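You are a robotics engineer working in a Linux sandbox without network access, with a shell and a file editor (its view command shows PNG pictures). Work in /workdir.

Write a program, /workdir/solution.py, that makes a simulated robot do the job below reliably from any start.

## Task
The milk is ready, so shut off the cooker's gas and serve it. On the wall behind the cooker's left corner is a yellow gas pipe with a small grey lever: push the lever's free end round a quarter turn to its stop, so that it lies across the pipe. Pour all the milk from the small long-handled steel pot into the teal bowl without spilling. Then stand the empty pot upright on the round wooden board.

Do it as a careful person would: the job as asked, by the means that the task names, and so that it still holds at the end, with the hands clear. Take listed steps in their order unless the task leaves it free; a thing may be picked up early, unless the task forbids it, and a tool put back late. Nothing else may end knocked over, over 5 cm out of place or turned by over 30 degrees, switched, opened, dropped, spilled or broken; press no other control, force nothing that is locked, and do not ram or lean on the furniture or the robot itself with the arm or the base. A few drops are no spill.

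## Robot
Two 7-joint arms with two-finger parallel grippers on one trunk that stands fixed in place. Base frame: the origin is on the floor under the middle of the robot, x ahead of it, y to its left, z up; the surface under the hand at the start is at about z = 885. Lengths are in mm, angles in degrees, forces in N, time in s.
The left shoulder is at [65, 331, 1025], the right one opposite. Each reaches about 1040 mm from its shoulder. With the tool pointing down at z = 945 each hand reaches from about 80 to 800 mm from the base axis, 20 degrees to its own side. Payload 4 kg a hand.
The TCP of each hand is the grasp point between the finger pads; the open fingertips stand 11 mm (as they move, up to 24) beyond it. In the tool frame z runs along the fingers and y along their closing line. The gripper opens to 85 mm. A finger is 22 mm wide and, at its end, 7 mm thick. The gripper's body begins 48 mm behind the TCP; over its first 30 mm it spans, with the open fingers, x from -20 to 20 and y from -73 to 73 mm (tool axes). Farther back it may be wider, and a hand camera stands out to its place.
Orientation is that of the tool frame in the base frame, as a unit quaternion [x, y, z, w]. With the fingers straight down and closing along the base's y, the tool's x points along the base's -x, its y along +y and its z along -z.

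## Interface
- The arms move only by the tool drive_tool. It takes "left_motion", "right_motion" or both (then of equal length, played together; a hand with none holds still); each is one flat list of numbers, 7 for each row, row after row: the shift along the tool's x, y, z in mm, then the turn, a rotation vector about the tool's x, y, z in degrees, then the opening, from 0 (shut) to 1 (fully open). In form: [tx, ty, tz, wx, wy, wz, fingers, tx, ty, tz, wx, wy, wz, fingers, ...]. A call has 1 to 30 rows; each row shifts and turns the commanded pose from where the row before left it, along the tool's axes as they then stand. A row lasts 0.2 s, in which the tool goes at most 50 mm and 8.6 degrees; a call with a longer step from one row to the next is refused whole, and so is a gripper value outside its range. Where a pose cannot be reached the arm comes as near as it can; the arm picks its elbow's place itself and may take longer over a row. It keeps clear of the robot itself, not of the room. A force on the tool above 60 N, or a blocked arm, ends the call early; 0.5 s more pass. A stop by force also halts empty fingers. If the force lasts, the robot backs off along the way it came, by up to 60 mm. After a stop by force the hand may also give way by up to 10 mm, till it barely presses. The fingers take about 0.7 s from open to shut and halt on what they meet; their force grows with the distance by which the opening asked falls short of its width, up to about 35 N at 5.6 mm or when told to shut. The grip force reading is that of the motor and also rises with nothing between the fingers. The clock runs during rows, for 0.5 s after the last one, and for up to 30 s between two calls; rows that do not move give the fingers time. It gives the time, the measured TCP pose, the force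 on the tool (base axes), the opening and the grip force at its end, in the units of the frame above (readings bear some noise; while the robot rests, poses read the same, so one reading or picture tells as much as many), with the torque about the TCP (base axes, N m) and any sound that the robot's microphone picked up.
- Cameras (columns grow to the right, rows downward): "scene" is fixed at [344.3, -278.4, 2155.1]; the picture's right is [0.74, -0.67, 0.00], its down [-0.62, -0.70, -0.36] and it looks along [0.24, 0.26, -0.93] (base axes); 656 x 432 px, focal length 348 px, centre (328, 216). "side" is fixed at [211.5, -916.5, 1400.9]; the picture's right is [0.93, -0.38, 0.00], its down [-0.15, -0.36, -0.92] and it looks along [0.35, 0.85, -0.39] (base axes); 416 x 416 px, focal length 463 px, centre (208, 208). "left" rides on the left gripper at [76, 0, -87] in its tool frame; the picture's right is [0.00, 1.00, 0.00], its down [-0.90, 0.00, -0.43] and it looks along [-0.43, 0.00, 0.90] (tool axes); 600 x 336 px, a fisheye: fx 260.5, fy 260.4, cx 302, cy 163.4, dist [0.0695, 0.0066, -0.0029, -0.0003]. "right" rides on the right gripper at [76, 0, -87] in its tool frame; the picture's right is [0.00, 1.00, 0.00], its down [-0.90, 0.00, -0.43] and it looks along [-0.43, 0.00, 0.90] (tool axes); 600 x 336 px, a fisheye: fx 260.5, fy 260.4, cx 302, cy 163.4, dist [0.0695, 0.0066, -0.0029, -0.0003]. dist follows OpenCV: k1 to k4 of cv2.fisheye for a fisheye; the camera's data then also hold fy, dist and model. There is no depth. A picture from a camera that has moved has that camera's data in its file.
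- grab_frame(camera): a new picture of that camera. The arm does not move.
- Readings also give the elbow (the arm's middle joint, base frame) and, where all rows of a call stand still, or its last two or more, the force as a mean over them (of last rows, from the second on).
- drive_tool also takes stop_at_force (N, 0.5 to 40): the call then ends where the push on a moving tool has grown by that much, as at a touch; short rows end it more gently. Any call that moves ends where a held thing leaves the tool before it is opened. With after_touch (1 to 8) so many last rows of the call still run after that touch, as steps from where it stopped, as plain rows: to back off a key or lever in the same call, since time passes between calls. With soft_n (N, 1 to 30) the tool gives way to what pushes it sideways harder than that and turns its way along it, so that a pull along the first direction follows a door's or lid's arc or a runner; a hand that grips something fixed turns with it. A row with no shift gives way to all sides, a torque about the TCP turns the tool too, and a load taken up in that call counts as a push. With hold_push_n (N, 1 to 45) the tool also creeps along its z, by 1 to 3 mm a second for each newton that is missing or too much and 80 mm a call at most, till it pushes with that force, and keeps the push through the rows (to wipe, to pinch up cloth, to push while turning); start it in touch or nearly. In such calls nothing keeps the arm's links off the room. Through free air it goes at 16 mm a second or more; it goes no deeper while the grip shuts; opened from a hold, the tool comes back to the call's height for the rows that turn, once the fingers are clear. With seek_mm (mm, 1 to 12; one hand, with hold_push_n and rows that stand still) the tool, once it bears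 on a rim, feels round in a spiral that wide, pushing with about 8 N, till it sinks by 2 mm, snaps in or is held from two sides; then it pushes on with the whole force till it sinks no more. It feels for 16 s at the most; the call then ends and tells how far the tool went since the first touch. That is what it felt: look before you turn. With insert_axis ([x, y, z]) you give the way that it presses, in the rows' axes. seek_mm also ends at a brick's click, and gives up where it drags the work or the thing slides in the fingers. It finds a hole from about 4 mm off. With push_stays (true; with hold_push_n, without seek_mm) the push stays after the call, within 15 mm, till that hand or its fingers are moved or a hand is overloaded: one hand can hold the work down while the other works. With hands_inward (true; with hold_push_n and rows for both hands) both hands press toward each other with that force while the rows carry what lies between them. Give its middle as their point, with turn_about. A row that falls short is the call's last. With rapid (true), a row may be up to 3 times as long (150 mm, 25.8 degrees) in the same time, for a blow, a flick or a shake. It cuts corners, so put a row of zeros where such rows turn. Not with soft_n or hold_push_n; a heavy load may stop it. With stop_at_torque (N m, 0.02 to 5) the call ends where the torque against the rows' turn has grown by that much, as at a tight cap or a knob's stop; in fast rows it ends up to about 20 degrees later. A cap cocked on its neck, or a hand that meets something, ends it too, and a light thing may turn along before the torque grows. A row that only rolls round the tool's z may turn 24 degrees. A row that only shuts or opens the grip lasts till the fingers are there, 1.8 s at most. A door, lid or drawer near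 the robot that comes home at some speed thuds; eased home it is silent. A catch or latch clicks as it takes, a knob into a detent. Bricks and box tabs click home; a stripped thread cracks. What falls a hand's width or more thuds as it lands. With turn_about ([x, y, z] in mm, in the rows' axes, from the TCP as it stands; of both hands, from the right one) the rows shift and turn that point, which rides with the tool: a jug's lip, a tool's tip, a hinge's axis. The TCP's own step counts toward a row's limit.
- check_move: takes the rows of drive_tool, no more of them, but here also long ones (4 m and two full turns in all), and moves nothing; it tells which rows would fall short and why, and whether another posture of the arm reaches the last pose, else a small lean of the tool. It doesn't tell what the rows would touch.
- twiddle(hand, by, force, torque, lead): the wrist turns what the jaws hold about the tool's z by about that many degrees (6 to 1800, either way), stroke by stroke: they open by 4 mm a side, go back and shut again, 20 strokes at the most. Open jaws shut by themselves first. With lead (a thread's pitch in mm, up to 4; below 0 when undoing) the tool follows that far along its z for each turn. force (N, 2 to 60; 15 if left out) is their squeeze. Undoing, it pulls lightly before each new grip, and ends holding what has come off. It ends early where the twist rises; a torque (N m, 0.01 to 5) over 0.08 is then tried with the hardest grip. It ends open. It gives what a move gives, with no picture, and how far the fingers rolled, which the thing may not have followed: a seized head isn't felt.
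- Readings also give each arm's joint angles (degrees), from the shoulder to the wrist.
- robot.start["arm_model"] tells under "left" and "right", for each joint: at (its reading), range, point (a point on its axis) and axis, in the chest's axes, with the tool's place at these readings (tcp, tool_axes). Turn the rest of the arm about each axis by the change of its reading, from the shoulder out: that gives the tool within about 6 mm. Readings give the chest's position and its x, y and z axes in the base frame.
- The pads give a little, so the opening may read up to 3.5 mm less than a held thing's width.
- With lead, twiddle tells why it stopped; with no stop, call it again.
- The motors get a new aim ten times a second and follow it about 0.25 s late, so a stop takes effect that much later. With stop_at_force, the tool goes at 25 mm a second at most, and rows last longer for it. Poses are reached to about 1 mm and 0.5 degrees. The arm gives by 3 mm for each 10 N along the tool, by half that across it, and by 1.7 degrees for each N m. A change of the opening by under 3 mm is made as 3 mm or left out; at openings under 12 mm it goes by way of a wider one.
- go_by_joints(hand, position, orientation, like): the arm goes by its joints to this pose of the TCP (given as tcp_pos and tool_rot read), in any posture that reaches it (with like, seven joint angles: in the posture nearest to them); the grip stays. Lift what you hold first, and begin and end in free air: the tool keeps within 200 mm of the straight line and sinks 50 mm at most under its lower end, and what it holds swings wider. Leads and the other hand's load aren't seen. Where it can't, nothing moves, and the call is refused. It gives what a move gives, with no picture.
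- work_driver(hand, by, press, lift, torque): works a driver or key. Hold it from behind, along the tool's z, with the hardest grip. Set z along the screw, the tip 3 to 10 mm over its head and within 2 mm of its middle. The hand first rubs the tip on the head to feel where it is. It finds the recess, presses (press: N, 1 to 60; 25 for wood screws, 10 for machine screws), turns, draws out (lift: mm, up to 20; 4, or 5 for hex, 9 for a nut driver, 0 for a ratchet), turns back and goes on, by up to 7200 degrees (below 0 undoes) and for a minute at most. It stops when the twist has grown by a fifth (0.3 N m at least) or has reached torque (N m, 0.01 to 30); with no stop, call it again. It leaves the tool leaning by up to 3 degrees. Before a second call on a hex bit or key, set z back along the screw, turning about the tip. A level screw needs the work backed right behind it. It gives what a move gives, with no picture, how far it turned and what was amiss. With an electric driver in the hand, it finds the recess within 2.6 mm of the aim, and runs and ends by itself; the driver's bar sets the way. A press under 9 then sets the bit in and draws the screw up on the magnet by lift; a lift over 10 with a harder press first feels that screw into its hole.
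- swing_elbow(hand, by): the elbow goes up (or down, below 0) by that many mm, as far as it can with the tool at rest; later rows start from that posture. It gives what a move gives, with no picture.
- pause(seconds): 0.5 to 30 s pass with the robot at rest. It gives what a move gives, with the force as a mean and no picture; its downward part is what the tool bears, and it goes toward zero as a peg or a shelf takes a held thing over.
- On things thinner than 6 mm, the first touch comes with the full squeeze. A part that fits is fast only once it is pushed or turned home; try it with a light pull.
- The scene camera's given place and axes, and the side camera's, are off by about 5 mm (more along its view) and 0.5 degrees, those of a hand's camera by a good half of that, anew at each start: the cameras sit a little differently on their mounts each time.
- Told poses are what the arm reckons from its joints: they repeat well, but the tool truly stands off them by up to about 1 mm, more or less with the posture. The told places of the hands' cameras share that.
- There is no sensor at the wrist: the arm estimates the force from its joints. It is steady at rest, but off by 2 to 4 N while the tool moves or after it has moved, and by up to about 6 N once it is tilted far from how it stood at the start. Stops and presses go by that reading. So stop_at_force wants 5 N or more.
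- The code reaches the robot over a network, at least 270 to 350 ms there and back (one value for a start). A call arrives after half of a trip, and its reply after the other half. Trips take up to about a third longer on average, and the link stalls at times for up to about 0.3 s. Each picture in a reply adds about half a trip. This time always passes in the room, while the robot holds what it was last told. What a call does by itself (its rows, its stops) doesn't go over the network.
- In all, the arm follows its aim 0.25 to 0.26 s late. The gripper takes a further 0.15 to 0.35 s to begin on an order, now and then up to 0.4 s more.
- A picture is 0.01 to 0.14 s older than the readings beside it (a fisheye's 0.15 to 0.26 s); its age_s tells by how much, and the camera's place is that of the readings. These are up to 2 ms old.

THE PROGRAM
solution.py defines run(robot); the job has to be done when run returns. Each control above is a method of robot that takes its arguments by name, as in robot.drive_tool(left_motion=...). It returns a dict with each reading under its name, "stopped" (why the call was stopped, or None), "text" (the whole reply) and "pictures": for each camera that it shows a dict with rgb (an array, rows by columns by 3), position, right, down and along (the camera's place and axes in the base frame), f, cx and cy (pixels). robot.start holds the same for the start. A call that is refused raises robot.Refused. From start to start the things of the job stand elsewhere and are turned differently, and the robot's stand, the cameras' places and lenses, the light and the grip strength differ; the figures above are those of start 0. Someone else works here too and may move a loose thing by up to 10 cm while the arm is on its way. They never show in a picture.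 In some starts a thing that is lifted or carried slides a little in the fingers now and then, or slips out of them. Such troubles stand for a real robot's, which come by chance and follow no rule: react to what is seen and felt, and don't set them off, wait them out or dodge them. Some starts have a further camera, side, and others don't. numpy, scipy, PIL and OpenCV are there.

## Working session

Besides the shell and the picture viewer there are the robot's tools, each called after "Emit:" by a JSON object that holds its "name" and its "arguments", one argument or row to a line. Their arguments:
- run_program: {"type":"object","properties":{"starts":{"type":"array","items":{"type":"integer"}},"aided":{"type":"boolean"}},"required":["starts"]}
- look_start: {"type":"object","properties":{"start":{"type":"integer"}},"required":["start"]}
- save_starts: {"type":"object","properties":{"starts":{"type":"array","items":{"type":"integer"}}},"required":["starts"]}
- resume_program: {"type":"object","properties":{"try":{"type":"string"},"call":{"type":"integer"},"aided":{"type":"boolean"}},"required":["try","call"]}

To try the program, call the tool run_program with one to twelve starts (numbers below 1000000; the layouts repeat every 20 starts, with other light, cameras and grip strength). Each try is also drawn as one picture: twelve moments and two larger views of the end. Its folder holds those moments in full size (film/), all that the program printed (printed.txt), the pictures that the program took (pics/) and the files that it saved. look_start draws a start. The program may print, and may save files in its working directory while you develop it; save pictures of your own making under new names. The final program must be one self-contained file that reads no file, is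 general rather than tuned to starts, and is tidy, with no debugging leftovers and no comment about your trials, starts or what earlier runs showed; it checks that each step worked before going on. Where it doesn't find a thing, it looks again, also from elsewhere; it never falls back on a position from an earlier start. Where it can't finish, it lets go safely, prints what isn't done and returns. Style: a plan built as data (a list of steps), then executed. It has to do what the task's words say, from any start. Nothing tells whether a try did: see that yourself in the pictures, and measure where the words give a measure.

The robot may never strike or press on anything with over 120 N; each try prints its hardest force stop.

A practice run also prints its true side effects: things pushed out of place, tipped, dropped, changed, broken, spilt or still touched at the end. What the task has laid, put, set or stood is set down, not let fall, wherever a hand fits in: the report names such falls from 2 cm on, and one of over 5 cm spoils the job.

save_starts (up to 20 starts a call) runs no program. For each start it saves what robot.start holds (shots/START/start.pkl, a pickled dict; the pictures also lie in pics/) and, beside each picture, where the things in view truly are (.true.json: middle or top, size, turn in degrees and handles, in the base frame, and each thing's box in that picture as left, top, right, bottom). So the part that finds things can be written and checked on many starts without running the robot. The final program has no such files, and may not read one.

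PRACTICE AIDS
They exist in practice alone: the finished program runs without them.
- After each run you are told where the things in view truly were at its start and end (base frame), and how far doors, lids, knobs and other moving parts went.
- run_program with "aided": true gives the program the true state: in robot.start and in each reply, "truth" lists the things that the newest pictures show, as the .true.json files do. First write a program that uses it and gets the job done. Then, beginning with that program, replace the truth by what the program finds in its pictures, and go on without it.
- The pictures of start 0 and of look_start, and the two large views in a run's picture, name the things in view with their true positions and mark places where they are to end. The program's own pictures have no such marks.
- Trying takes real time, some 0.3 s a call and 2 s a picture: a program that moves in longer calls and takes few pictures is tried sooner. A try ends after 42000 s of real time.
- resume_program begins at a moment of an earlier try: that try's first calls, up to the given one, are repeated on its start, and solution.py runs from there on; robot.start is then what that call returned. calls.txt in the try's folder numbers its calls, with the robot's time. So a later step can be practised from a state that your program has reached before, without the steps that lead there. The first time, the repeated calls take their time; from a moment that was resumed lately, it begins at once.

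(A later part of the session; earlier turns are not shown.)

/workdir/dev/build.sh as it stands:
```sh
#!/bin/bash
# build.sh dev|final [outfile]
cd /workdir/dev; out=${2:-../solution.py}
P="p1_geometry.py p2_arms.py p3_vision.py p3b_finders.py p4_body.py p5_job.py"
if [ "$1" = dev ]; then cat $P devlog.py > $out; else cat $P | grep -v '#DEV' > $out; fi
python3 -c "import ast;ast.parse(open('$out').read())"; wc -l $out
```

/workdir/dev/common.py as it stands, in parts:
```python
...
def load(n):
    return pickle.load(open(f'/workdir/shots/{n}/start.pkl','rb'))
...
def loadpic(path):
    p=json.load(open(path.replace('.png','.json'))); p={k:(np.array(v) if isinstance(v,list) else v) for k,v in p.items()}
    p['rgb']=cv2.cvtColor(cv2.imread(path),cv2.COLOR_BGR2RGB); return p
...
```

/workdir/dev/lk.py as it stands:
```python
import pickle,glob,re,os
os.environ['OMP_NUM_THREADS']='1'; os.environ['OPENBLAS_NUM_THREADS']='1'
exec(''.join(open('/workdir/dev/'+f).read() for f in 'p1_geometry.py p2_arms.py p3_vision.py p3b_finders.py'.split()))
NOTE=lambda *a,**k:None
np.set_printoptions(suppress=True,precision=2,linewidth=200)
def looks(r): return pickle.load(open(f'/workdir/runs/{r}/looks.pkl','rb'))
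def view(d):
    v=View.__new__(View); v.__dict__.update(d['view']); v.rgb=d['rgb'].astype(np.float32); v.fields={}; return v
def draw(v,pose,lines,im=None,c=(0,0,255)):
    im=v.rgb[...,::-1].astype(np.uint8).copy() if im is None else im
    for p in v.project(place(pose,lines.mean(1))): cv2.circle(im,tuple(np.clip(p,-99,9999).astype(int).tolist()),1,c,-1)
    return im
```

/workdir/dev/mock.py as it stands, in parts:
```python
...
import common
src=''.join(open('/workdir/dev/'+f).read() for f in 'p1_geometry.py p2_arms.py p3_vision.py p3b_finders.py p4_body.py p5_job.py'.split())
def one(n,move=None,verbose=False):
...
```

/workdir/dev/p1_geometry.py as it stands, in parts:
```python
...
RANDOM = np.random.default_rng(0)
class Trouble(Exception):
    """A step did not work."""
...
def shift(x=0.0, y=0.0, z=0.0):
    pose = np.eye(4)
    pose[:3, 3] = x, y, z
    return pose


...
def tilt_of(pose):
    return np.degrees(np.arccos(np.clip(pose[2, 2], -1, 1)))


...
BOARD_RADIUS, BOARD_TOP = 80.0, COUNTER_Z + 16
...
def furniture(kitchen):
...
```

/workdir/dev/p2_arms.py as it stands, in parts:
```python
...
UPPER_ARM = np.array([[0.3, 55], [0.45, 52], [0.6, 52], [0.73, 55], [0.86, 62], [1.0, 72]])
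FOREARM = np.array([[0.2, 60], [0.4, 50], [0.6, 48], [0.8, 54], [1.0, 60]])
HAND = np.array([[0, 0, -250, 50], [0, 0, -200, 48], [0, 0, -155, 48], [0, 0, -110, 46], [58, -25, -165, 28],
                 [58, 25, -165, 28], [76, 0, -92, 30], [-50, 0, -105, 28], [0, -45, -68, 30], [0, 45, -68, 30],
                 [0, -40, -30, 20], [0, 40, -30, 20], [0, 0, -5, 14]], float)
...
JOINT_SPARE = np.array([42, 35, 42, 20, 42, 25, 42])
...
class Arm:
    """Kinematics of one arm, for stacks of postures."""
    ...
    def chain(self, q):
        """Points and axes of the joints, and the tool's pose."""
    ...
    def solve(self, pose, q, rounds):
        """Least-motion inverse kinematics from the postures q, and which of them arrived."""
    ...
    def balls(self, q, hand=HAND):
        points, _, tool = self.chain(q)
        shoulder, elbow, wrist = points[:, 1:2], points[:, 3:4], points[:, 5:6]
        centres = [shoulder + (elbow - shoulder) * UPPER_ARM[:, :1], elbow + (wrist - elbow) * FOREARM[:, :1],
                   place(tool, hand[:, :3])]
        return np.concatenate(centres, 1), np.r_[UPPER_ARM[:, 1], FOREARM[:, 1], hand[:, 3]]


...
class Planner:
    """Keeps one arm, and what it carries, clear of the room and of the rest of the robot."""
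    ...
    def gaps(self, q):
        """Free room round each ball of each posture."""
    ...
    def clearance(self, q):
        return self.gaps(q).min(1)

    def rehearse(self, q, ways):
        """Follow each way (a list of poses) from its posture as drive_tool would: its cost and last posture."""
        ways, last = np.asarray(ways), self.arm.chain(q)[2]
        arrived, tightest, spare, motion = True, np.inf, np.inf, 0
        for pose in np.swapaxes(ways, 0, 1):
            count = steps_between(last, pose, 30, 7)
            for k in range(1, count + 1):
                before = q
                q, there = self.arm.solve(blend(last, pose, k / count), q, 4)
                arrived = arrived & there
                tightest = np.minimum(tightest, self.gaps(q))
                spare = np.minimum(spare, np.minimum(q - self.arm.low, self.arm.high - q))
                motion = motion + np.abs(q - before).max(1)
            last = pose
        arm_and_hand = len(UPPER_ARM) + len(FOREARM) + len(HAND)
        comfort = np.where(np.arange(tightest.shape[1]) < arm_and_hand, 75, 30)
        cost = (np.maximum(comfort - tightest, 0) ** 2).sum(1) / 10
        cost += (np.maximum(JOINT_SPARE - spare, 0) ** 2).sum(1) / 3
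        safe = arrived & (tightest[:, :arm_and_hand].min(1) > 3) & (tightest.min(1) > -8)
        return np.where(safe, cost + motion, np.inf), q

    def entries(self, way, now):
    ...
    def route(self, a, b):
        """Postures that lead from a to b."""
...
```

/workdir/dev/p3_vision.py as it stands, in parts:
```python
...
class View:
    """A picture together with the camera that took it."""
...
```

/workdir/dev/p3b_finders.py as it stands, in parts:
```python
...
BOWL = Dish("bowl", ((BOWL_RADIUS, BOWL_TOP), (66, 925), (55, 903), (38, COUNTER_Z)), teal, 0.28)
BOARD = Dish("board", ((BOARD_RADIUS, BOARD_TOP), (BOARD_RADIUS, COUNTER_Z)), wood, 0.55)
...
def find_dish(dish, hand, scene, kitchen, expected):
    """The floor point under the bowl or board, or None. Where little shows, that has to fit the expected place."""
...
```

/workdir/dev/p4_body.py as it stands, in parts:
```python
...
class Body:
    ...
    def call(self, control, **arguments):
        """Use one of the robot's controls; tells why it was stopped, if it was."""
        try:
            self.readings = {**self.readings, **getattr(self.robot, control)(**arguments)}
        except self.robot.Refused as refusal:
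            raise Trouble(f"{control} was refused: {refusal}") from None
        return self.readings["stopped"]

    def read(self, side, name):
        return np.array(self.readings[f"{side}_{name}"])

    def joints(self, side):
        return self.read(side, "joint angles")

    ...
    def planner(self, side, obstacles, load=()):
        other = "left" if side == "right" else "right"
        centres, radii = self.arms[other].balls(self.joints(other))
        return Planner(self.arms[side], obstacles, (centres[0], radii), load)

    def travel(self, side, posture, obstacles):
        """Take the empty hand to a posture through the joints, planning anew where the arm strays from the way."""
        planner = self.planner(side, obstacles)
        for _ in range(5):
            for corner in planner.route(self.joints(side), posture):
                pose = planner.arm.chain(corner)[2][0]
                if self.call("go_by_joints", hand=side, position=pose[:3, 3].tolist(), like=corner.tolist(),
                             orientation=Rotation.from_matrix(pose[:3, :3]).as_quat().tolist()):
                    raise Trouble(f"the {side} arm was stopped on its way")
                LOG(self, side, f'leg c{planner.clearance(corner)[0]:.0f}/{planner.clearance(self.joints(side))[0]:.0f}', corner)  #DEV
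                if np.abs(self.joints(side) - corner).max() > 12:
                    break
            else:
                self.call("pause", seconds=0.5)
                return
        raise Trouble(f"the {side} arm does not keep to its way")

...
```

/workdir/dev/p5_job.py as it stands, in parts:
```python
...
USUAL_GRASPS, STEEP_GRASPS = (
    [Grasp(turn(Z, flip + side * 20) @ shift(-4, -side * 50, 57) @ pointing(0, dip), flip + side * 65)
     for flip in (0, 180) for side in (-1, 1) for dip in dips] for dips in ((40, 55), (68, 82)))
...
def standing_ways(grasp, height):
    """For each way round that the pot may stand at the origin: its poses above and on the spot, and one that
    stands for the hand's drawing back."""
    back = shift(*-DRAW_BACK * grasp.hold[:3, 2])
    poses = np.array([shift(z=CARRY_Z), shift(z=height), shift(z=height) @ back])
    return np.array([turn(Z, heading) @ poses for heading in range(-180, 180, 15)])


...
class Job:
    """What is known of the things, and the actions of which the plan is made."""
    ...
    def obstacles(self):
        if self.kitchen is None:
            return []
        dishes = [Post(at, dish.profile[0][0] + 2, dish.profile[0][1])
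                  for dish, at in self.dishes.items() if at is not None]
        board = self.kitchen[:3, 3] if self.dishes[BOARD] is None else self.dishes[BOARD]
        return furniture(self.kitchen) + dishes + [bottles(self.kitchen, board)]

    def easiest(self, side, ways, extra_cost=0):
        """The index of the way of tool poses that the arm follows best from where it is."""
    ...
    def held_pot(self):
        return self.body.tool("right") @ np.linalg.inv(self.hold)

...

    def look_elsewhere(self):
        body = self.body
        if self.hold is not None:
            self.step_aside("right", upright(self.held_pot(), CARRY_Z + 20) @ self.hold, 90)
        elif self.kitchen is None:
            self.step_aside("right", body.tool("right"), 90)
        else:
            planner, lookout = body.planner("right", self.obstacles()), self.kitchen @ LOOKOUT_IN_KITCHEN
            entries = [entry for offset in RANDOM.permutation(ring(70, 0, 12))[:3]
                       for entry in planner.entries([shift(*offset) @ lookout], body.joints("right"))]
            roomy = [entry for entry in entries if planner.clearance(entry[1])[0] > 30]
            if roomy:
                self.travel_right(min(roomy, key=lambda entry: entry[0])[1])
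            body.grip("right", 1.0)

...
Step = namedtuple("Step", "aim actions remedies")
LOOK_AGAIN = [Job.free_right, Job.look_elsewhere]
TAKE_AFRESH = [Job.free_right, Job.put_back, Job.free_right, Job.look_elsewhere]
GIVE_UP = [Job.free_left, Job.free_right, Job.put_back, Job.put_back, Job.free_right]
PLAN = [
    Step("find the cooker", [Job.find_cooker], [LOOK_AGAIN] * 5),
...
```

```bash
cd /workdir; cp solution.py dev/final_036.py; ls runs/036_start105 runs/036_start105/pics | head -80; tail -42 runs/036_start105/calls.txt | cut -c1-200; cat dev/resume.sh; grep -l leant runs/036_*/*.txt
```

```text
runs/036_start105:
calls.txt
film
film.png
pics
printed.txt
solution.py

runs/036_start105/pics:
000_left.json
000_left.png
000_right.json
000_right.png
000_scene.json
000_scene.png
000_side.json
000_side.png
001_scene.json
001_scene.png
002_right.json
002_right.png
021_left.json
021_left.png
049_left.json
049_left.png
050_right.json
050_right.png
051_scene.json
051_scene.png
069_right.json
069_right.png
073_right.json
073_right.png
077_right.json
077_right.png
079_right.json
079_right.png
080_scene.json
080_scene.png
083_right.json
083_right.png
084_scene.json
084_scene.png
088_right.json
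088_right.png
093_right.json
093_right.png
094_scene.json
094_scene.png
095_right.json
095_right.png
096_scene.json
096_scene.png
097_right.json
097_right.png
098_scene.json
098_scene.png
099_right.json
099_right.png
100_scene.json
100_scene.png
101_right.json
101_right.png
102_scene.json
102_scene.png
103_right.json
103_right.png
104_scene.json
104_scene.png
105_right.json
105_right.png
106_scene.json
106_scene.png
107_right.json
107_right.png
108_scene.json
108_scene.png
109_right.json
109_right.png
110_scene.json
53 125.8 s pause
54 126.2 s grab_frame
55 129.4 s drive_tool
56 131.3 s drive_tool
57 131.7 s grab_frame
58 136.5 s drive_tool
59 138.6 s drive_tool
60 139.0 s grab_frame
61 141.8 s drive_tool
62 142.3 s grab_frame
63 142.8 s grab_frame
64 150.9 s drive_tool
65 151.2 s grab_frame
66 151.8 s grab_frame
67 154.8 s drive_tool
68 160.0 s drive_tool
69 160.4 s grab_frame
70 163.8 s pause
71 165.1 s drive_tool
72 170.1 s drive_tool
73 170.5 s grab_frame
74 171.0 s grab_frame
75 172.5 s grab_frame
76 173.0 s grab_frame
77 174.8 s grab_frame
78 175.4 s grab_frame
79 177.0 s grab_frame
80 177.6 s grab_frame
81 179.5 s grab_frame
82 180.0 s grab_frame
83 181.8 s grab_frame
84 182.3 s grab_frame
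85 184.0 s grab_frame
86 184.6 s grab_frame
87 186.6 s grab_frame
88 187.1 s grab_frame
89 188.8 s grab_frame
90 189.4 s grab_frame
91 191.0 s grab_frame
92 191.6 s grab_frame
93 193.4 s grab_frame
94 194.0 s grab_frame
#!/bin/bash
# resume.sh START 'python lines that set up job' FIRST_STEP
cd /workdir/dev; ./build.sh dev >/dev/null
python3 - "$1" "$2" "$3" >> ../solution.py <<'P'
import sys,pickle,numpy as np,textwrap
G={}; exec(''.join(open(f).read() for f in 'p1_geometry.py p2_arms.py p3_vision.py p3b_finders.py p4_body.py'.split()),G); G['NOTE']=lambda *a:None
s=pickle.load(open(f'/workdir/shots/{sys.argv[1]}/start.pkl','rb'))
b=G['Body'](type('R',(),{'start':s}))
keep={k:s[k] for k in ('arm_model','chest position','chest axes','right_joint angles')}
print(f'''
_S={keep!r}
def _binit(self, robot):
    self.robot, self.readings = robot, robot.start
    self.arms = {{side: Arm(_S, side) for side in ("left", "right")}}
    self.opening = dict(left=1., right=1.); self.scene_correction = np.eye(4)
    self.mounts = {{k: np.array(v) for k, v in { {k:v.tolist() for k,v in b.mounts.items()} }.items()}}
Body.__init__ = _binit
_jinit = Job.__init__
def _j(job, robot):
    _jinit(job, robot)
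{textwrap.indent(sys.argv[2],'    ')}
Job.__init__ = _j
PLAN[:] = PLAN[{sys.argv[3]}:-1]
''')
P
```

View /workdir/runs/036_start105/film.png

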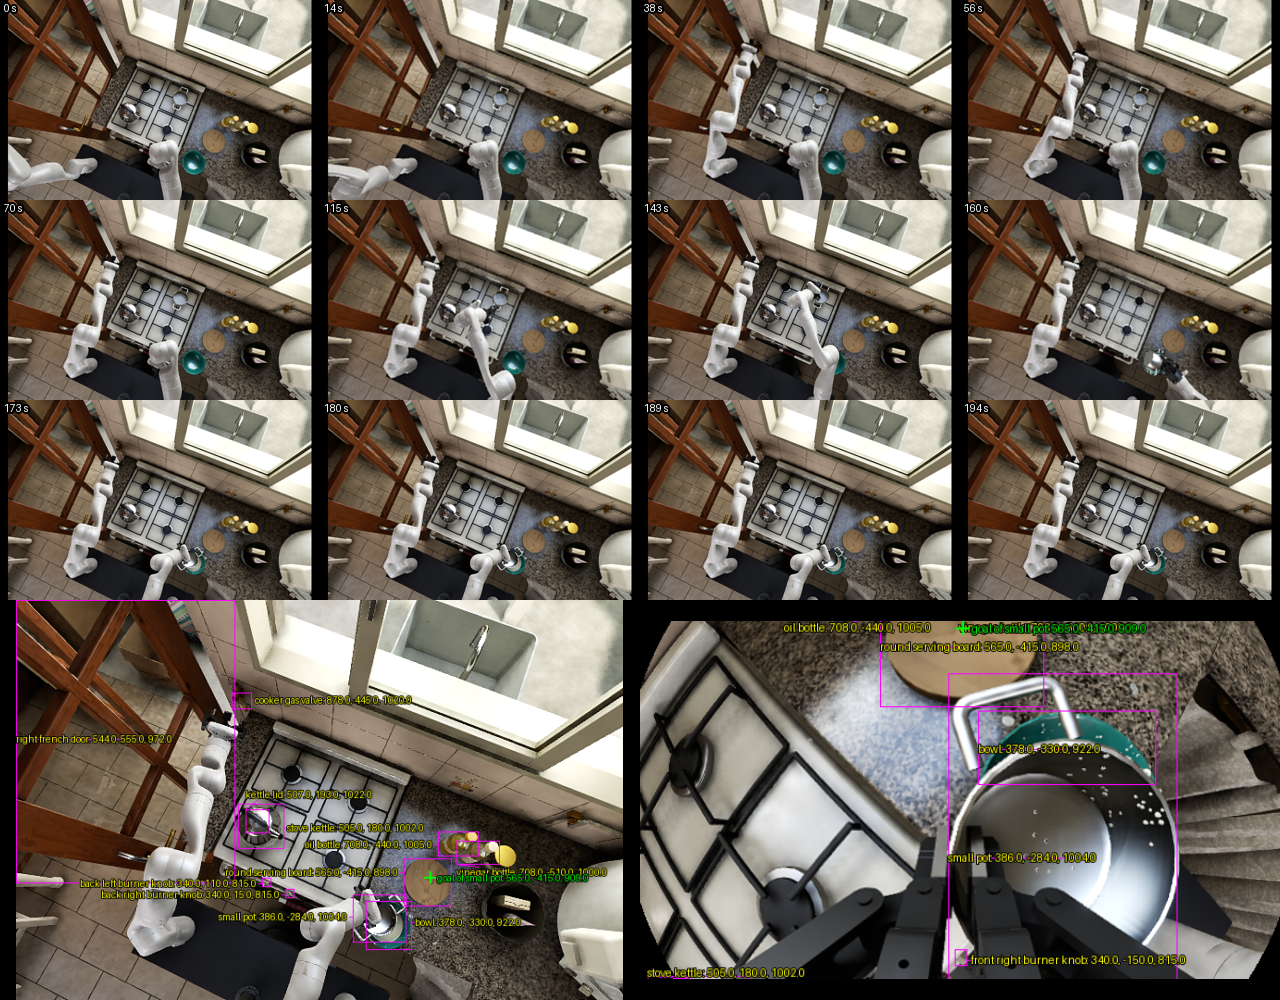

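```bash
cd /workdir/dev; cat ../runs/036_start105/pics/095_right.json; cat > t_105.py <<'E'
exec(open('/workdir/dev/lk.py').read())
from common import loadpic
NOTE=lambda *a,**k: print('   ',*a)
d='/workdir/runs/036_start105/pics/'; K=shift(620,45,0); e={BOWL:None,BOARD:None}
for h in (50,79,83,93,95,97):
    hand,scene=View(loadpic(d+f'{h:03d}_right.png')),View(loadpic(d+f'{h+1:03d}_scene.png'))
    for dish in e:
        f=find_dish(dish,hand,scene,K,e[dish]); print(h,dish.name,f)
        if f is not None: e[dish]=f
E
python3 t_105.py; ./build.sh dev
```

```text
{"position": [430.1, -263.1, 1144.0], "right": [-0.7474, -0.6644, -0.0022], "down": [-0.659, 0.7417, -0.125], "along": [0.0846, -0.092, -0.9922], "f": 260.5, "cx": 302.0, "cy": 163.4, "fy": 260.4, "dist": [0.0695, 0.0066, -0.0029, -0.0003], "model": "fisheye", "age_s": 0.171}    SCORE bowl 1.44
50 bowl [ 375.68 -332.64    0.  ]
    SCORE board 1.65
50 board [ 568.76 -421.83    0.  ]
    SCORE bowl 0.4
79 bowl [ 362.1  -332.77    0.  ]
    SCORE board 1.49
79 board [ 558.03 -427.77    0.  ]
    SCORE bowl 0.63
83 bowl [ 362.16 -332.65    0.  ]
    SCORE board 1.54
83 board [ 570.52 -418.27    0.  ]
    SCORE bowl 0.63
93 bowl [ 361.15 -331.71    0.  ]
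    SCORE board 1.5
93 board [ 568.54 -417.07    0.  ]
    SCORE bowl 0.68
95 bowl [ 378.63 -329.48    0.  ]
    SCORE board 1.5
95 board [ 568.35 -417.07    0.  ]
    SCORE bowl 0.64
97 bowl [ 361.37 -331.53    0.  ]
    SCORE board 1.5
97 board [ 569.41 -417.82    0.  ]
1264 ../solution.py
```

Emit:
{"name": "run_program", "arguments": {
  "starts": [105,116]
}}

```text
start 105: the program ran to its end; ended at 346 s after 147 calls; force stops 0; side effects: none; picture: runs/037_start105/film.png
truly, at the start (base frame, mm): cooker gas valve middle [878.0, 460.0, 1035.0], turned to 90.0 degrees (shut 0.0, open 90.0); small pot middle [735.0, -90.0, 948.0], turned 0.0 degrees; bowl middle [378.0, -330.0, 922.0], turned -90.0 degrees; round serving board middle [565.0, -415.0, 898.0], turned 7.0 degrees; french door lever middle [270.0, 526.0, 930.0], turned to -0.0 degrees (shut 0.0, open 40.0); kettle lid middle [507.0, 193.0, 1022.0], turned 80.0 degrees; ignition button middle [346.0, -80.0, 815.0], slid to -0.0 (shut 0.0, open 4.0); front right burner knob middle [340.0, -150.0, 815.0], turned to 0.0 degrees (shut 0.0, open 160.0); stove kettle middle [505.0, 180.0, 1002.0], turned 80.0 degrees; back right burner knob middle [340.0, 15.0, 815.0], turned to 0.0 degrees (shut 0.0, open 160.0); right french door middle [544.0, 555.0, 972.0], turned to 96.0 degrees (shut 0.0, open 100.0); back left burner knob middle [340.0, 110.0, 815.0], turned to 0.0 degrees (shut 0.0, open 160.0)
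truly, at the end (base frame, mm): cooker gas valve middle [878.0, 445.0, 1020.0], turned to -0.0 degrees (shut 0.0, open 90.0); small pot middle [571.0, -421.0, 939.0], turned -29.0 degrees; bowl middle [378.0, -330.0, 922.0], turned -90.0 degrees; round serving board middle [565.0, -415.0, 898.0], turned 7.0 degrees; right french door middle [544.0, 555.0, 972.0], turned to 96.0 degrees (shut 0.0, open 100.0); kettle lid middle [507.0, 193.0, 1022.0], turned 80.0 degrees; stove kettle middle [505.0, 180.0, 1002.0], turned 80.0 degrees; ignition button middle [346.0, -80.0, 815.0], slid to -0.0 (shut 0.0, open 4.0); front right burner knob middle [340.0, -150.0, 815.0], turned to 0.0 degrees (shut 0.0, open 160.0); back right burner knob middle [340.0, 15.0, 815.0], turned to 0.0 degrees (shut 0.0, open 160.0); back left burner knob middle [340.0, 110.0, 815.0], turned to 0.0 degrees (shut 0.0, open 160.0)
truly, parts that move: cooker gas valve turns from 0 (shut) to 90 (open) degrees: 90 at the start, -0 to 90 on the way, -0 at the end; french door lever turns from 0 (shut) to 40 (open) degrees: -0 at the start, -0 to -0 on the way, -0 at the end; ignition button slides from 0 (shut) to 4 (open) mm: -0 at the start, -0 to -0 on the way, -0 at the end; front right burner knob turns from 0 (shut) to 160 (open) degrees: 0 at the start, 0 to 0 on the way, 0 at the end; back right burner knob turns from 0 (shut) to 160 (open) degrees: 0 at the start, 0 to 0 on the way, 0 at the end; right french door turns from 0 (shut) to 100 (open) degrees: 96 at the start, 96 to 96 on the way, 96 at the end; back left burner knob turns from 0 (shut) to 160 (open) degrees: 0 at the start, 0 to 0 on the way, 0 at the end; front left burner knob turns from 0 (shut) to 160 (open) degrees: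 0 at the start, 0 to 0 on the way, 0 at the end
done: find the cooker
done: shut the gas valve
  trouble: the right arm was stopped: stopped in row 6 (right hand): the held thing left the tool; the commanded pose is now the measured one
done: pour the milk into the bowl
done: stand the pot on the board
  trouble: the milk is not to be seen in the bowl
  trouble: the milk is not to be seen in the bowl
done: see the milk in the bowl
done: epilogue

start 116: the program ran to its end; ended at 302 s after 132 calls; force stops 0; side effects: none; picture: runs/037_start116/film.png
truly, at the start (base frame, mm): cooker gas valve middle [978.0, 260.0, 1035.0], turned to 90.0 degrees (shut 0.0, open 90.0); small pot middle [835.0, -290.0, 948.0], turned 0.0 degrees; bowl middle [513.0, -583.0, 922.0], turned 113.0 degrees; round serving board middle [807.0, -560.0, 898.0], turned -90.0 degrees; french door lever middle [370.0, 326.0, 930.0], turned to -0.0 degrees (shut 0.0, open 40.0); ignition button middle [446.0, -280.0, 815.0], slid to -0.0 (shut 0.0, open 4.0); front right burner knob middle [440.0, -350.0, 815.0], turned to 0.0 degrees (shut 0.0, open 160.0); back right burner knob middle [440.0, -185.0, 815.0], turned to 0.0 degrees (shut 0.0, open 160.0); right french door middle [644.0, 355.0, 972.0], turned to 96.0 degrees (shut 0.0, open 100.0); kettle lid middle [607.0, -7.0, 1022.0], turned 80.0 degrees; stove kettle middle [605.0, -20.0, 1002.0], turned 80.0 degrees; back left burner knob middle [440.0, -90.0, 815.0], turned to 0.0 degrees (shut 0.0, open 160.0)
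truly, at the end (base frame, mm): cooker gas valve middle [978.0, 245.0, 1020.0], turned to -0.0 degrees (shut 0.0, open 90.0); small pot middle [806.0, -562.0, 939.0], turned -29.0 degrees; bowl middle [513.0, -583.0, 922.0], turned 113.0 degrees; round serving board middle [807.0, -560.0, 898.0], turned -90.0 degrees; right french door middle [644.0, 355.0, 972.0], turned to 96.0 degrees (shut 0.0, open 100.0); kettle lid middle [607.0, -7.0, 1022.0], turned 80.0 degrees; stove kettle middle [605.0, -20.0, 1002.0], turned 80.0 degrees; ignition button middle [446.0, -280.0, 815.0], slid to -0.0 (shut 0.0, open 4.0); front right burner knob middle [440.0, -350.0, 815.0], turned to 0.0 degrees (shut 0.0, open 160.0); back right burner knob middle [440.0, -185.0, 815.0], turned to 0.0 degrees (shut 0.0, open 160.0); back left burner knob middle [440.0, -90.0, 815.0], turned to 0.0 degrees (shut 0.0, open 160.0)
truly, parts that move: cooker gas valve turns from 0 (shut) to 90 (open) degrees: 90 at the start, -0 to 90 on the way, -0 at the end; french door lever turns from 0 (shut) to 40 (open) degrees: -0 at the start, -0 to -0 on the way, -0 at the end; ignition button slides from 0 (shut) to 4 (open) mm: -0 at the start, -0 to -0 on the way, -0 at the end; front right burner knob turns from 0 (shut) to 160 (open) degrees: 0 at the start, 0 to 0 on the way, 0 at the end; back right burner knob turns from 0 (shut) to 160 (open) degrees: 0 at the start, 0 to 0 on the way, 0 at the end; right french door turns from 0 (shut) to 100 (open) degrees: 96 at the start, 96 to 96 on the way, 96 at the end; back left burner knob turns from 0 (shut) to 160 (open) degrees: 0 at the start, 0 to 0 on the way, 0 at the end; pot curtain slides from 0 (shut) to 43 (open) mm: 0 at the start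, 0 to 0 on the way, 0 at the end
done: find the cooker
done: shut the gas valve
  trouble: the pot is not to be seen
done: pour the milk into the bowl
  trouble: the board has not been seen from close by
done: stand the pot on the board
  trouble: the milk is not to be seen in the bowl
done: see the milk in the bowl
done: epilogue
```

```bash
cd /workdir; grep -v ' leg \|  look\|SCORE hold\|SCORE milk' runs/037_start105/log.txt | sed -n '/take_pot/,$p' | cut -c1-190 | sed 's/stops so far: [0-9]*//' | head -130
```

```text
>> take_pot 
SCORE bowl 1.56 
bowl [ 379.5 -332.3    0. ] 
SCORE board 1.74 
board [ 573.4 -423.3    0. ] 
pot [739.4 -91.1 915. ] -0.0 0.39 tilt 0.0 
grasp -65 40.0 5625.0 [ 26.  44. -39.  71.  79.  75. -99.] 
grasp -65 55.0 4945.0 [ 21.  49. -49.  51.  69.  84. -78.] 
grasp 65 40.0 6681.0 [ -6.  22. -23. 105.  24.   6. -15.] 
grasp 65 55.0 5928.0 [ 42.  29.  47.  83. -42.  47.  36.] 
pot close [734.6 -89.8 915. ] 0.0 0.53 tilt 0.0 
  148 r drive2 p[ 688.  -20. 1062.] q[ 20  49 -50  53  69  83 -79] dp[ 0.1 -0.1 -0.1] F[-0.3 -0.3 -0.2] w38.1  
  149 r drive5 p[ 720.  -32. 1012.] q[ 18  53 -48  54  70  78 -79] dp[-0.3  0.3 -1. ] F[-0.4 -1.3  0.2] w38.1  
pot close [734.4 -89.4 915. ] 0.0 0.45 tilt 0.0 
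  154 r drive13 p[748. -42. 973.] q[ 17  57 -47  52  73  75 -79] dp[ 0.6 -0.6  1.2] F[-0.1 -0.9  1.8] w38.1  
  157 r drive3 p[748. -42. 973.] q[ 18  57 -47  52  73  75 -79] dp[-0.1  0.   0. ] F[ 0.2 -1.5  1.7] w7.1  
held [735.3 -88.5 946.5] tilt 1.0 slid [-1.2 -1.  -0.1] sunk 2.0 
  159 r drive7 p[ 748.  -41. 1027.] q[ 19  55 -47  45  70  80 -73] dp[ 0.6 -0.3 -4.6] F[-1.7 -0.7  1.3] w0.0  stopped in row 6 (right hand): the held thing left the tool; the 
TROUBLE the right arm was stopped: stopped in row 6 (right hand): the held thing left the tool; the commanded pose is now the measured one 
>> free_right 
  161 r drive3 p[ 748.  -41. 1027.] q[ 19  55 -47  44  70  80 -73] dp[-0.2  0.  -0.2] F[-1.4 -0.7  1. ] w38.1  
  164 r drive8 p[ 689.  -20. 1118.] q[ 24  48 -47  41  66  89 -70] dp[ 0.4 -0.5  0.9] F[-1.  -1.3  0.5] w38.1  
  166 r drive3 p[ 690.  -20. 1118.] q[ 24  48 -47  41  66  89 -70] dp[ 0.1  0.2 -0.6] F[-1.  -1.3  0.5] w85.2  
>> look_elsewhere 
  176 r drive3 p[ 522. -246. 1150.] q[  6  -6 -11 110  20  34 -29] dp[0.  0.  0.1] F[-0.6 -0.5  1.4] w85.2  
>> take_pot 
SCORE bowl 0.49 
bowl [ 383.8 -336.6    0. ] 
SCORE board 1.62 
board [ 565.7 -415.6    0. ] 
pot [737.9 -88.2 915. ] -3.0 0.38 tilt 0.0 
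grasp -65 40.0 5937.0 [ 30.  46. -34.  67.  76.  77. -99.] 
grasp -65 55.0 4981.0 [ 26.  49. -39.  47.  62.  83. -77.] 
grasp 65 40.0 7050.0 [  9.  19.  -8. 106.   6.   5.  -3.] 
grasp 65 55.0 6928.0 [-12.  31. -44.  81.  35.  43. -24.] 
pot close [736.9 -86.7 915. ] -2.0 0.52 tilt 0.0 
  220 r drive2 p[ 694.  -15. 1062.] q[ 26  48 -36  47  60  82 -77] dp[-0.1  0.3 -0.4] F[-0.4 -1.3  0.3] w38.1  
  221 r drive5 p[ 726.  -28. 1013.] q[ 24  52 -35  49  60  76 -77] dp[0. 0. 0.] F[-1.1 -1.5  1. ] w38.1  
pot close [737.1 -86.7 915. ] -2.0 0.46 tilt 0.0 
  227 r drive13 p[752. -38. 973.] q[ 22  55 -33  50  62  71 -78] dp[-0.   0.9  1. ] F[-1.6 -0.8  1.4] w38.1  
  229 r drive3 p[752. -38. 973.] q[ 23  55 -33  49  62  71 -78] dp[ 0.1 -0.4  0. ] F[-0.8 -1.6  1.7] w7.1  
held [738.  -84.8 946.5] tilt 2.0 slid [-0.8 -0.8 -0.8] sunk 1.0 
  232 r drive7 p[ 752.  -38. 1032.] q[ 23  54 -36  41  60  78 -71] dp[0.2 0.5 0. ] F[-1.1 -0.4 -3.4] w6.8  
>> carry_to_bowl 
held [ 737.6  -84.7 1005.1] tilt 1.0 slid [-0.4 -0.3 -0.5] sunk 1.0 
SCORE bowl 0.53 
bowl [ 382.3 -337.     0. ] 
SCORE board 1.41 
board [ 558.3 -428.     0. ] 
easiest [  inf   inf   inf   inf   inf 1847. 1817. 1844.   inf   inf   inf   inf   inf   inf   inf   inf   inf   inf] 
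  240 r drive28 p[ 421. -256. 1036.] q[   9   10  -36  111   43   71 -112] dp[-0.3  0.2  2.2] F[-0.3 -0.7 -4. ] w6.8  
held [ 386.5 -290.5 1010.1] tilt 0.0 slid [-0.9 -0.4 -0.3] sunk 1.0 
SCORE bowl 0.76 
bowl [ 380.5 -331.     0. ] 
SCORE board 1.55 
board [ 569.  -418.8    0. ] 
easiest [  inf   inf   inf   inf   inf 1798. 1354. 1786.   inf   inf   inf   inf   inf   inf   inf   inf   inf   inf] 
>> pour 
  244 r drive4 p[ 420. -251. 1022.] q[  10   12  -36  112   44   71 -115] dp[-0.   0.   0.5] F[-0.1 -0.8 -3.4] w6.8  
  249 r drive20 p[ 412. -340. 1054.] q[-40  36  18 125 -66 104  27] dp[-0.2 -0.1  0. ] F[ 0.1 -2.2 -0.9] w7.1  
held [ 383.6 -299.8 1028.2] tilt 111.0 slid [ 0.1 -1.7 -1. ] sunk 2.0 
  254 r drive2 p[ 411. -341. 1062.] q[-44  35  14 125 -66 104  27] dp[ 0.  -0.4 -0.4] F[-0.1 -2.1 -0.3] w7.1  
  260 r drive20 p[ 419. -250. 1030.] q[   0   11  -46  111   44   71 -113] dp[0.2 0.3 0.5] F[-0.3 -0.4 -1.9] w6.8  
>> check_pour 
held [ 386.3 -282.9 1005.7] tilt 3.0 slid [ 1.   1.5 -0.9] sunk 0.0 
SCORE bowl 0.78 
bowl [ 381.  -330.6    0. ] 
SCORE board 1.56 
board [ 569.7 -418.4    0. ] 
>> take_pot 
>> carry_to_board 
held [ 386.2 -282.9 1005.7] tilt 3.0 slid [ 1.1  1.5 -1. ] sunk 0.0 
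SCORE bowl 0.79 
bowl [ 381.3 -331.9    0. ] 
SCORE board 1.57 
board [ 571.4 -420.6    0. ] 
easiest [  inf   inf   inf   inf   inf   inf   inf   inf 2563. 1967. 1733. 1750. 1820. 1912. 1965. 2017. 2042. 2031. 2454.   inf   inf   inf   inf   inf] 
  268 r drive17 p[ 602. -386. 1032.] q[-14  24 -36  95  57  61 -94] dp[-0.6 -0.  -0.1] F[ 0.5 -0.3 -1.9] w6.8  
held [ 570.5 -420.3 1006.9] tilt 1.0 slid [ 1.   1.3 -1.3] sunk 1.0 
SCORE bowl 0.41 
bowl [ 379.5 -327.5    0. ] 
SCORE board 0.45 
board [ 571.4 -420.6    0. ] 
easiest [  inf   inf   inf   inf   inf   inf   inf   inf 2574. 1967. 1316. 1736. 1833. 1916. 1931. 1952. 1979. 1971. 2425.   inf   inf   inf   inf   inf] 
>> set_down 
  272 r drive5 p[ 603. -386.  993.] q[-14  27 -36  99  60  58 -99] dp[-0.2  0.4 -0.3] F[ 0.7 -1.1 -1.3] w6.8  
held [ 571.5 -419.9  967.8] tilt 0.0 slid [ 0.9  1.2 -1.6] sunk 1.0 
  275 r drive4 p[ 602. -388.  978.] q[ -14   28  -35  100   62   56 -101] dp[-0.7 -0.8  0.2] F[ 0.3  0.1 -1.6] w6.8  
  278 r drive18 p[ 604. -386.  965.] q[ -12   30  -33  101   64   56 -103] dp[ 0.8  0.6 13.2] F[ 0.3 -0.1 -1.3] w7.1  stopped in row 13 (right hand): the force on the tool cha
held [ 571.8 -420.   940.6] tilt 1.0 slid [ 1.3  1.2 -1.3] sunk 0.0 
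  281 r drive3 p[ 603. -386.  965.] q[ -12   30  -33  101   64   56 -103] dp[-0.7 -0.1 -0.1] F[ 0.7 -0.3  0. ] w38.4  
  284 r drive8 p[ 560. -337. 1053.] q[ -9  20 -38  97  52  66 -96] dp[ 0.2 -0.1 -0.3] F[-0.4 -0.1 -0.9] w38.4  
  286 r drive3 p[ 561. -338. 1053.] q[ -9  20 -38  97  52  66 -96] dp[ 0.2 -0.4 -0.5] F[-0.4  0.  -0.9] w85.2  
>> check_pot 
pot close [ 570.  -420.2  906. ] -29.0 0.59 tilt 0.0 
SCORE bowl 0.3 
bowl [ 385. -336.    0.] 
SCORE board 0.82 
board [ 564.6 -414.1    0. ] 
>> check_bowl 
SCORE bowl 0.29 
bowl [ 385.  -335.9    0. ] 
SCORE board 0.82 
board [ 564.6 -414.1    0. ] 
TROUBLE the milk is not to be seen in the bowl 
>> free_right 
>> look_elsewhere 
  304 r drive3 p[ 487. -307. 1150.] q[ -4 -13  -7 115   2  33  -4] dp[0.  0.1 0. ] F[-0.4 -1.6  0.8] w85.2  
>> check_bowl 
SCORE bowl 0.82 
bowl [ 380.8 -330.4    0. ] 
SCORE board 1.09 
board [ 564.3 -415.8    0. ] 
TROUBLE the milk is not to be seen in the bowl 
>> free_right 
>> look_elsewhere 
  311 r drive3 p[ 417. -307. 1150.] q[ -3 -24  -6 121   0  38  -3] dp[0.  0.  0.1] F[-0.4  0.2  1.1] w85.2  
>> check_bowl 
SCORE bowl 0.84 
bowl [ 380.4 -331.     0. ] 
SCORE board 1.37 
board [ 566.6 -418.     0. ] 
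>> _away 
```

```bash
cd /workdir/dev; cat > probe105.py <<'E'
import pickle,numpy as np
s=pickle.load(open('/workdir/shots/5/start.pkl','rb'))
keep={k:s[k] for k in ('arm_model','chest position','chest axes')}
src=''.join(open(f).read() for f in 'p1_geometry.py p2_arms.py'.split())
src+=f'''
_S={keep!r}
def run(robot):
    r=robot.start
    print({{k:v for k,v in r.items() if k.startswith(('right_','left_joint'))}})
    arm=Arm(_S,'right'); q=np.array(r['right_joint angles']); left=Arm(_S,'left').balls(np.array(r['left_joint angles']))
    p=Planner(arm,furniture(shift(620,45,0)),(left[0][0],left[1]))
    print(p.gaps(q)[0].round()); print(arm.low,arm.high)
'''
open('../solution.py','w').write(src)
E
python3 probe105.py
```

```text
(no output)
```

Emit:
{"name": "resume_program", "arguments": {
  "try": "036_start105",
  "call": 72
}}

```text
start 105: the program ran to its end; ended at 170 s after 0 calls; force stops 0; side effects: small pot is still touched; picture: runs/038_start105/film.png
truly, at the start (base frame, mm): cooker gas valve middle [878.0, 460.0, 1035.0], turned to 90.0 degrees (shut 0.0, open 90.0); small pot middle [735.0, -90.0, 948.0], turned 0.0 degrees; bowl middle [378.0, -330.0, 922.0], turned -90.0 degrees; round serving board middle [565.0, -415.0, 898.0], turned 7.0 degrees; french door lever middle [270.0, 526.0, 930.0], turned to -0.0 degrees (shut 0.0, open 40.0); kettle lid middle [507.0, 193.0, 1022.0], turned 80.0 degrees; ignition button middle [346.0, -80.0, 815.0], slid to -0.0 (shut 0.0, open 4.0); front right burner knob middle [340.0, -150.0, 815.0], turned to 0.0 degrees (shut 0.0, open 160.0); stove kettle middle [505.0, 180.0, 1002.0], turned 80.0 degrees; back right burner knob middle [340.0, 15.0, 815.0], turned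 to 0.0 degrees (shut 0.0, open 160.0); right french door middle [544.0, 555.0, 972.0], turned to 96.0 degrees (shut 0.0, open 100.0); back left burner knob middle [340.0, 110.0, 815.0], turned to 0.0 degrees (shut 0.0, open 160.0)
truly, at the end (base frame, mm): cooker gas valve middle [878.0, 445.0, 1020.0], turned to -0.0 degrees (shut 0.0, open 90.0); small pot middle [386.0, -284.0, 1004.0], turned -30.0 degrees; bowl middle [378.0, -330.0, 922.0], turned -90.0 degrees; round serving board middle [565.0, -415.0, 898.0], turned 7.0 degrees; front right burner knob middle [340.0, -150.0, 815.0], turned to 0.0 degrees (shut 0.0, open 160.0); ignition button middle [346.0, -80.0, 815.0], slid to -0.0 (shut 0.0, open 4.0); right french door middle [544.0, 555.0, 972.0], turned to 96.0 degrees (shut 0.0, open 100.0); pot curtain middle [365.0, -478.0, 802.0], slid to 0.0 (shut 0.0, open 43.0); oil bottle middle [708.0, -440.0, 1005.0], turned -90.0 degrees; back right burner knob middle [340.0, 15.0, 815.0], turned to 0.0 degrees (shut 0.0, open 160.0); kettle lid middle [507.0, 193.0, 1022.0], turned 80.0 degrees; stove kettle middle [505.0, 180.0, 1002.0], turned 80.0 degrees; vinegar bottle middle [708.0, -510.0, 1000.0], turned -80.0 degrees; back left burner knob middle [340.0, 110.0, 815.0], turned to 0.0 degrees (shut 0.0, open 160.0)
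truly, parts that move: cooker gas valve turns from 0 (shut) to 90 (open) degrees: 90 at the start, -0 to 90 on the way, -0 at the end; french door lever turns from 0 (shut) to 40 (open) degrees: -0 at the start, -0 to -0 on the way, -0 at the end; ignition button slides from 0 (shut) to 4 (open) mm: -0 at the start, -0 to -0 on the way, -0 at the end; front right burner knob turns from 0 (shut) to 160 (open) degrees: 0 at the start, 0 to 0 on the way, 0 at the end; back right burner knob turns from 0 (shut) to 160 (open) degrees: 0 at the start, 0 to 0 on the way, 0 at the end; right french door turns from 0 (shut) to 100 (open) degrees: 96 at the start, 96 to 96 on the way, 96 at the end; back left burner knob turns from 0 (shut) to 160 (open) degrees: 0 at the start, 0 to 0 on the way, 0 at the end; front left burner knob turns from 0 (shut) to 160 (open) degrees: 0 at the start, 0 to 0 on the way, 0 at the end
{'left_joint angles': [25.2, 35.2, 40.0, 95.7, -5.6, -3.7, 2.8], 'right_tcp_pos': [418.7, -250.0, 1029.5], 'right_tool_rot': [0.875, -0.394, 0.256, 0.115], 'right_contact_force': [0.3, -0.1, -2.2], 'right_torque': [0.11, 0.04, -0.01], 'right_grip_width': 6.8, 'right_grasp_force': 37.4, 'right_joint angles': [-80.2, -23.5, -95.3, 111.2, 7.9, 52.9, -70.9], 'right_elbow': [18.1, -161.1, 1407.8]}
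[190. 167. 127.  71.  13. -36. -27.   3.  60. 115. 170. 226. 220. 197.
 161. 257. 255. 205. 148. 142. 143. 120. 123. 106.]
[-175. -126. -175.    2. -175. -117. -175.] [175. 126. 175. 145. 175. 117. 175.]
```

```bash
cd /workdir/dev; python3 - <<'E'
def sub(f,old,new):
    s=open(f).read(); assert s.count(old)==1,(f,old); open(f,'w').write(s.replace(old,new))
sub('p2_arms.py','''        """Follow each way (a list of poses) from its posture as drive_tool would: its cost and last posture."""
        ways, last = np.asarray(ways), self.arm.chain(q)[2]
''','''        """Follow each way (a list of poses) from its posture as drive_tool would: its cost and last posture.

        A way may start in a tight place, as long as it gets no tighter."""
        ways, last, first_gaps = np.asarray(ways), self.arm.chain(q)[2], self.gaps(q)
''')
sub('p2_arms.py','''        arm_and_hand = len(UPPER_ARM) + len(FOREARM) + len(HAND)
        comfort = np.where(np.arange(tightest.shape[1]) < arm_and_hand, 75, 30)
        cost = (np.maximum(comfort - tightest, 0) ** 2).sum(1) / 10
        cost += (np.maximum(JOINT_SPARE - spare, 0) ** 2).sum(1) / 3
        safe = arrived & (tightest[:, :arm_and_hand].min(1) > 3) & (tightest.min(1) > -8)
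        return np.where(safe, cost + motion, np.inf), q
''','''        is_load = np.arange(tightest.shape[1]) >= len(UPPER_ARM) + len(FOREARM) + len(HAND)
        cost = (np.maximum(np.where(is_load, 30, 75) - tightest, 0) ** 2).sum(1) / 10
        cost += (np.maximum(JOINT_SPARE - spare, 0) ** 2).sum(1) / 3
        safe = arrived & (tightest > np.minimum(np.where(is_load, -8, 3), first_gaps - 3)).all(1)
        return np.where(safe, cost + motion, np.inf), q

    def ease(self, q):
        """Postures that swing the elbow step by step toward more room, while the tool stays where it is."""
        pose, path = self.arm.chain(q)[2][0], [q]
        for _ in range(16):
            near = self.arm.solve(pose, np.vstack([path[-1], path[-1] + RANDOM.uniform(-8, 8, (30, 7))]), 10)[0]
            cost, near = self.rehearse(near, [[pose]])
            if cost.min() >= cost[0] - 20:
                break
            path.append(near[cost.argmin()])
        return path[1:]
''')
sub('p4_body.py','''    def travel(self, side, posture, obstacles):
''','''    def assume(self, side, pose, posture):
        """Go through the joints to a nearby posture with the tool at a pose; true if the arm took that posture."""
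        if self.call("go_by_joints", hand=side, position=pose[:3, 3].tolist(), like=posture.tolist(),
                     orientation=Rotation.from_matrix(pose[:3, :3]).as_quat().tolist()):
            raise Trouble(f"the {side} arm was stopped on its way")
        LOG(self, side, 'leg', posture)  #DEV
        return np.abs(self.joints(side) - posture).max() <= 12

    def travel(self, side, posture, obstacles):
''')
sub('p4_body.py','''            for corner in planner.route(self.joints(side), posture):
                pose = planner.arm.chain(corner)[2][0]
                if self.call("go_by_joints", hand=side, position=pose[:3, 3].tolist(), like=corner.tolist(),
                             orientation=Rotation.from_matrix(pose[:3, :3]).as_quat().tolist()):
                    raise Trouble(f"the {side} arm was stopped on its way")
                LOG(self, side, f'leg c{planner.clearance(corner)[0]:.0f}/{planner.clearance(self.joints(side))[0]:.0f}', corner)  #DEV
                if np.abs(self.joints(side) - corner).max() > 12:
                    break
            else:
                self.call("pause", seconds=0.5)
''','''            route = planner.route(self.joints(side), posture)
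            if all(self.assume(side, planner.arm.chain(corner)[2][0], corner) for corner in route):
                self.call("pause", seconds=0.5)
''')
sub('p5_job.py','''    def look_elsewhere(self):
''','''    def ease_elbow(self):
        """The arm picks its elbow's place itself; swing it out of a cramped one while the pot stays still."""
        body = self.body
        if self.hold is not None:
            tool = body.tool("right")
            for posture in body.planner("right", self.obstacles()).ease(body.joints("right")):
                if not body.assume("right", tool, posture):
                    raise Trouble("the right elbow does not swing as asked")

    def look_elsewhere(self):
''')
sub('p5_job.py','''LOOK_AGAIN = [Job.free_right, Job.look_elsewhere]
TAKE_AFRESH = [Job.free_right, Job.put_back, Job.free_right, Job.look_elsewhere]
GIVE_UP = [Job.free_left, Job.free_right, Job.put_back, Job.put_back, Job.free_right]
''','''LOOK_AGAIN = [Job.free_right, Job.look_elsewhere]
TAKE_AFRESH = [Job.free_right, Job.ease_elbow, Job.put_back, Job.free_right, Job.look_elsewhere]
GIVE_UP = [Job.free_left, Job.free_right, Job.put_back, Job.ease_elbow, Job.put_back, Job.free_right]
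''')
E
cat > t_ease.py <<'E'
import os; os.environ['OMP_NUM_THREADS']='1'
from common import load
exec(''.join(open('/workdir/dev/'+f).read() for f in 'p1_geometry.py p2_arms.py p3_vision.py p3b_finders.py p4_body.py p5_job.py'.split()))
NOTE=lambda *a,**k:print(*a); np.set_printoptions(suppress=True,precision=1,linewidth=200)
s=load(5); R=type('R',(),{'start':s}); job=Job(R); b=job.body
b.readings={**s,'left_joint angles': [25.2, 35.2, 40.0, 95.7, -5.6, -3.7, 2.8],'right_tcp_pos': [418.7, -250.0, 1029.5], 'right_tool_rot': [0.875, -0.394, 0.256, 0.115],'right_joint angles': [-80.2, -23.5, -95.3, 111.2, 7.9, 52.9, -70.9]}
job.kitchen=shift(620,45,0); job.dishes={BOWL:np.array([380,-331,0.]),BOARD:np.array([568,-418,0.])}
job.grasp=[g for g in USUAL_GRASPS if g.spout==-65][1]; job.hold=job.grasp.hold; print(job.held_pot()[:3,3],tilt_of(job.held_pot()))
try: job.easiest('right',shift(*job.dishes[BOARD])@standing_ways(job.grasp,BOARD_TOP)@job.hold)
except Trouble as t: print(t)
p=b.planner('right',job.obstacles())
for q in p.ease(b.joints('right')): print(q,p.clearance(q),p.arm.chain(q)[0][0,3])
b.readings['right_joint angles']=q
job.easiest('right',shift(*job.dishes[BOARD])@standing_ways(job.grasp,BOARD_TOP)@job.hold)
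print('normal'); 
for q in p.ease(np.array([0,11,-46,111,44,71,-113.])): print(q,p.clearance(q),p.arm.chain(q)[0][0,3])
E
python3 t_ease.py
```

```text
SCORE mount 0.79
SCORE mount 0.77
[ 382.4 -284.3  972.4] 2.3965551497060886
easiest [  inf   inf   inf   inf   inf   inf   inf   inf   inf   inf   inf 4469. 4493. 4798. 4660. 4231. 4183. 4070. 4135.   inf   inf   inf   inf   inf]
[-81.2 -21.3 -98.5 111.2  11.4  53.3 -74.6] [-21.6] [  23.  -175.4 1414.6]
[ -82.9  -18.7 -102.8  111.2   15.3   53.9  -78.8] [-6.2] [  29.3 -191.7 1421.2]
[ -85.7  -16.1 -108.2  111.3   19.3   54.9  -83. ] [7.1] [  36.9 -208.7 1427.3]
[ -89.4  -13.9 -114.3  111.3   22.8   55.9  -86.7] [19.2] [  44.4 -223.7 1431.9]
[ -94.   -12.  -120.8  111.4   25.7   56.9  -89.7] [29.4] [  51.4 -236.5 1435.2]
[ -99.4  -10.5 -127.9  111.5   28.2   57.8  -92.2] [38.] [  57.7 -247.2 1437.6]
[-103.5   -9.6 -133.   111.6   29.6   58.4  -93.7] [43.3] [  61.7 -253.7 1438.9]
[-107.4   -8.9 -137.7  111.7   30.8   58.9  -94.9] [47.5] [  65.  -258.8 1439.8]
[-112.9   -8.2 -144.1  111.9   32.1   59.6  -96.3] [52.7] [  69.  -264.9 1440.7]
easiest [  inf   inf   inf   inf   inf   inf   inf   inf 3181. 2302. 1848. 1667. 1794.   inf   inf 2116. 2204. 1681. 1862.   inf   inf   inf   inf   inf]
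normal
```

Emit:
{"name": "save_starts", "arguments": {
  "starts": [105]
}}

```text
shots/105: start.pkl, pics/000_scene.true.json, pics/000_right.true.json, pics/000_left.true.json, pics/000_side.true.json
```

```bash
cd /workdir/dev; cat > r105.txt <<'E'
job.kitchen=shift(620,45,0); job.dishes={BOWL:np.array([380,-331,0.]),BOARD:np.array([568,-418,0.])}
job.grasp=[g for g in USUAL_GRASPS if g.spout==-65][1]; job.hold=job.grasp.hold; job.poured=True
job.pot=job.burner=shift(735,-90,915); job.body.opening['right']=0.0
job.seen_from={d:np.eye(4) for d in job.dishes}
E
ls ../shots/105 && ./resume.sh 105 "$(cat r105.txt)" 3; tail -14 ../solution.py | cut -c1-160
```

```text
pics
start.pkl
    self.arms = {side: Arm(_S, side) for side in ("left", "right")}
    self.opening = dict(left=1., right=1.); self.scene_correction = np.eye(4)
    self.mounts = {k: np.array(v) for k, v in {'left': [78.39067496604272, -2.727731164413285, -88.14524104054476], 'right': [76.5455335148344, 1.28236658400922
Body.__init__ = _binit
_jinit = Job.__init__
def _j(job, robot):
    _jinit(job, robot)
    job.kitchen=shift(620,45,0); job.dishes={BOWL:np.array([380,-331,0.]),BOARD:np.array([568,-418,0.])}
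    job.grasp=[g for g in USUAL_GRASPS if g.spout==-65][1]; job.hold=job.grasp.hold; job.poured=True
    job.pot=job.burner=shift(735,-90,915); job.body.opening['right']=0.0
    job.seen_from={d:np.eye(4) for d in job.dishes}
Job.__init__ = _j
PLAN[:] = PLAN[3:-1]
```

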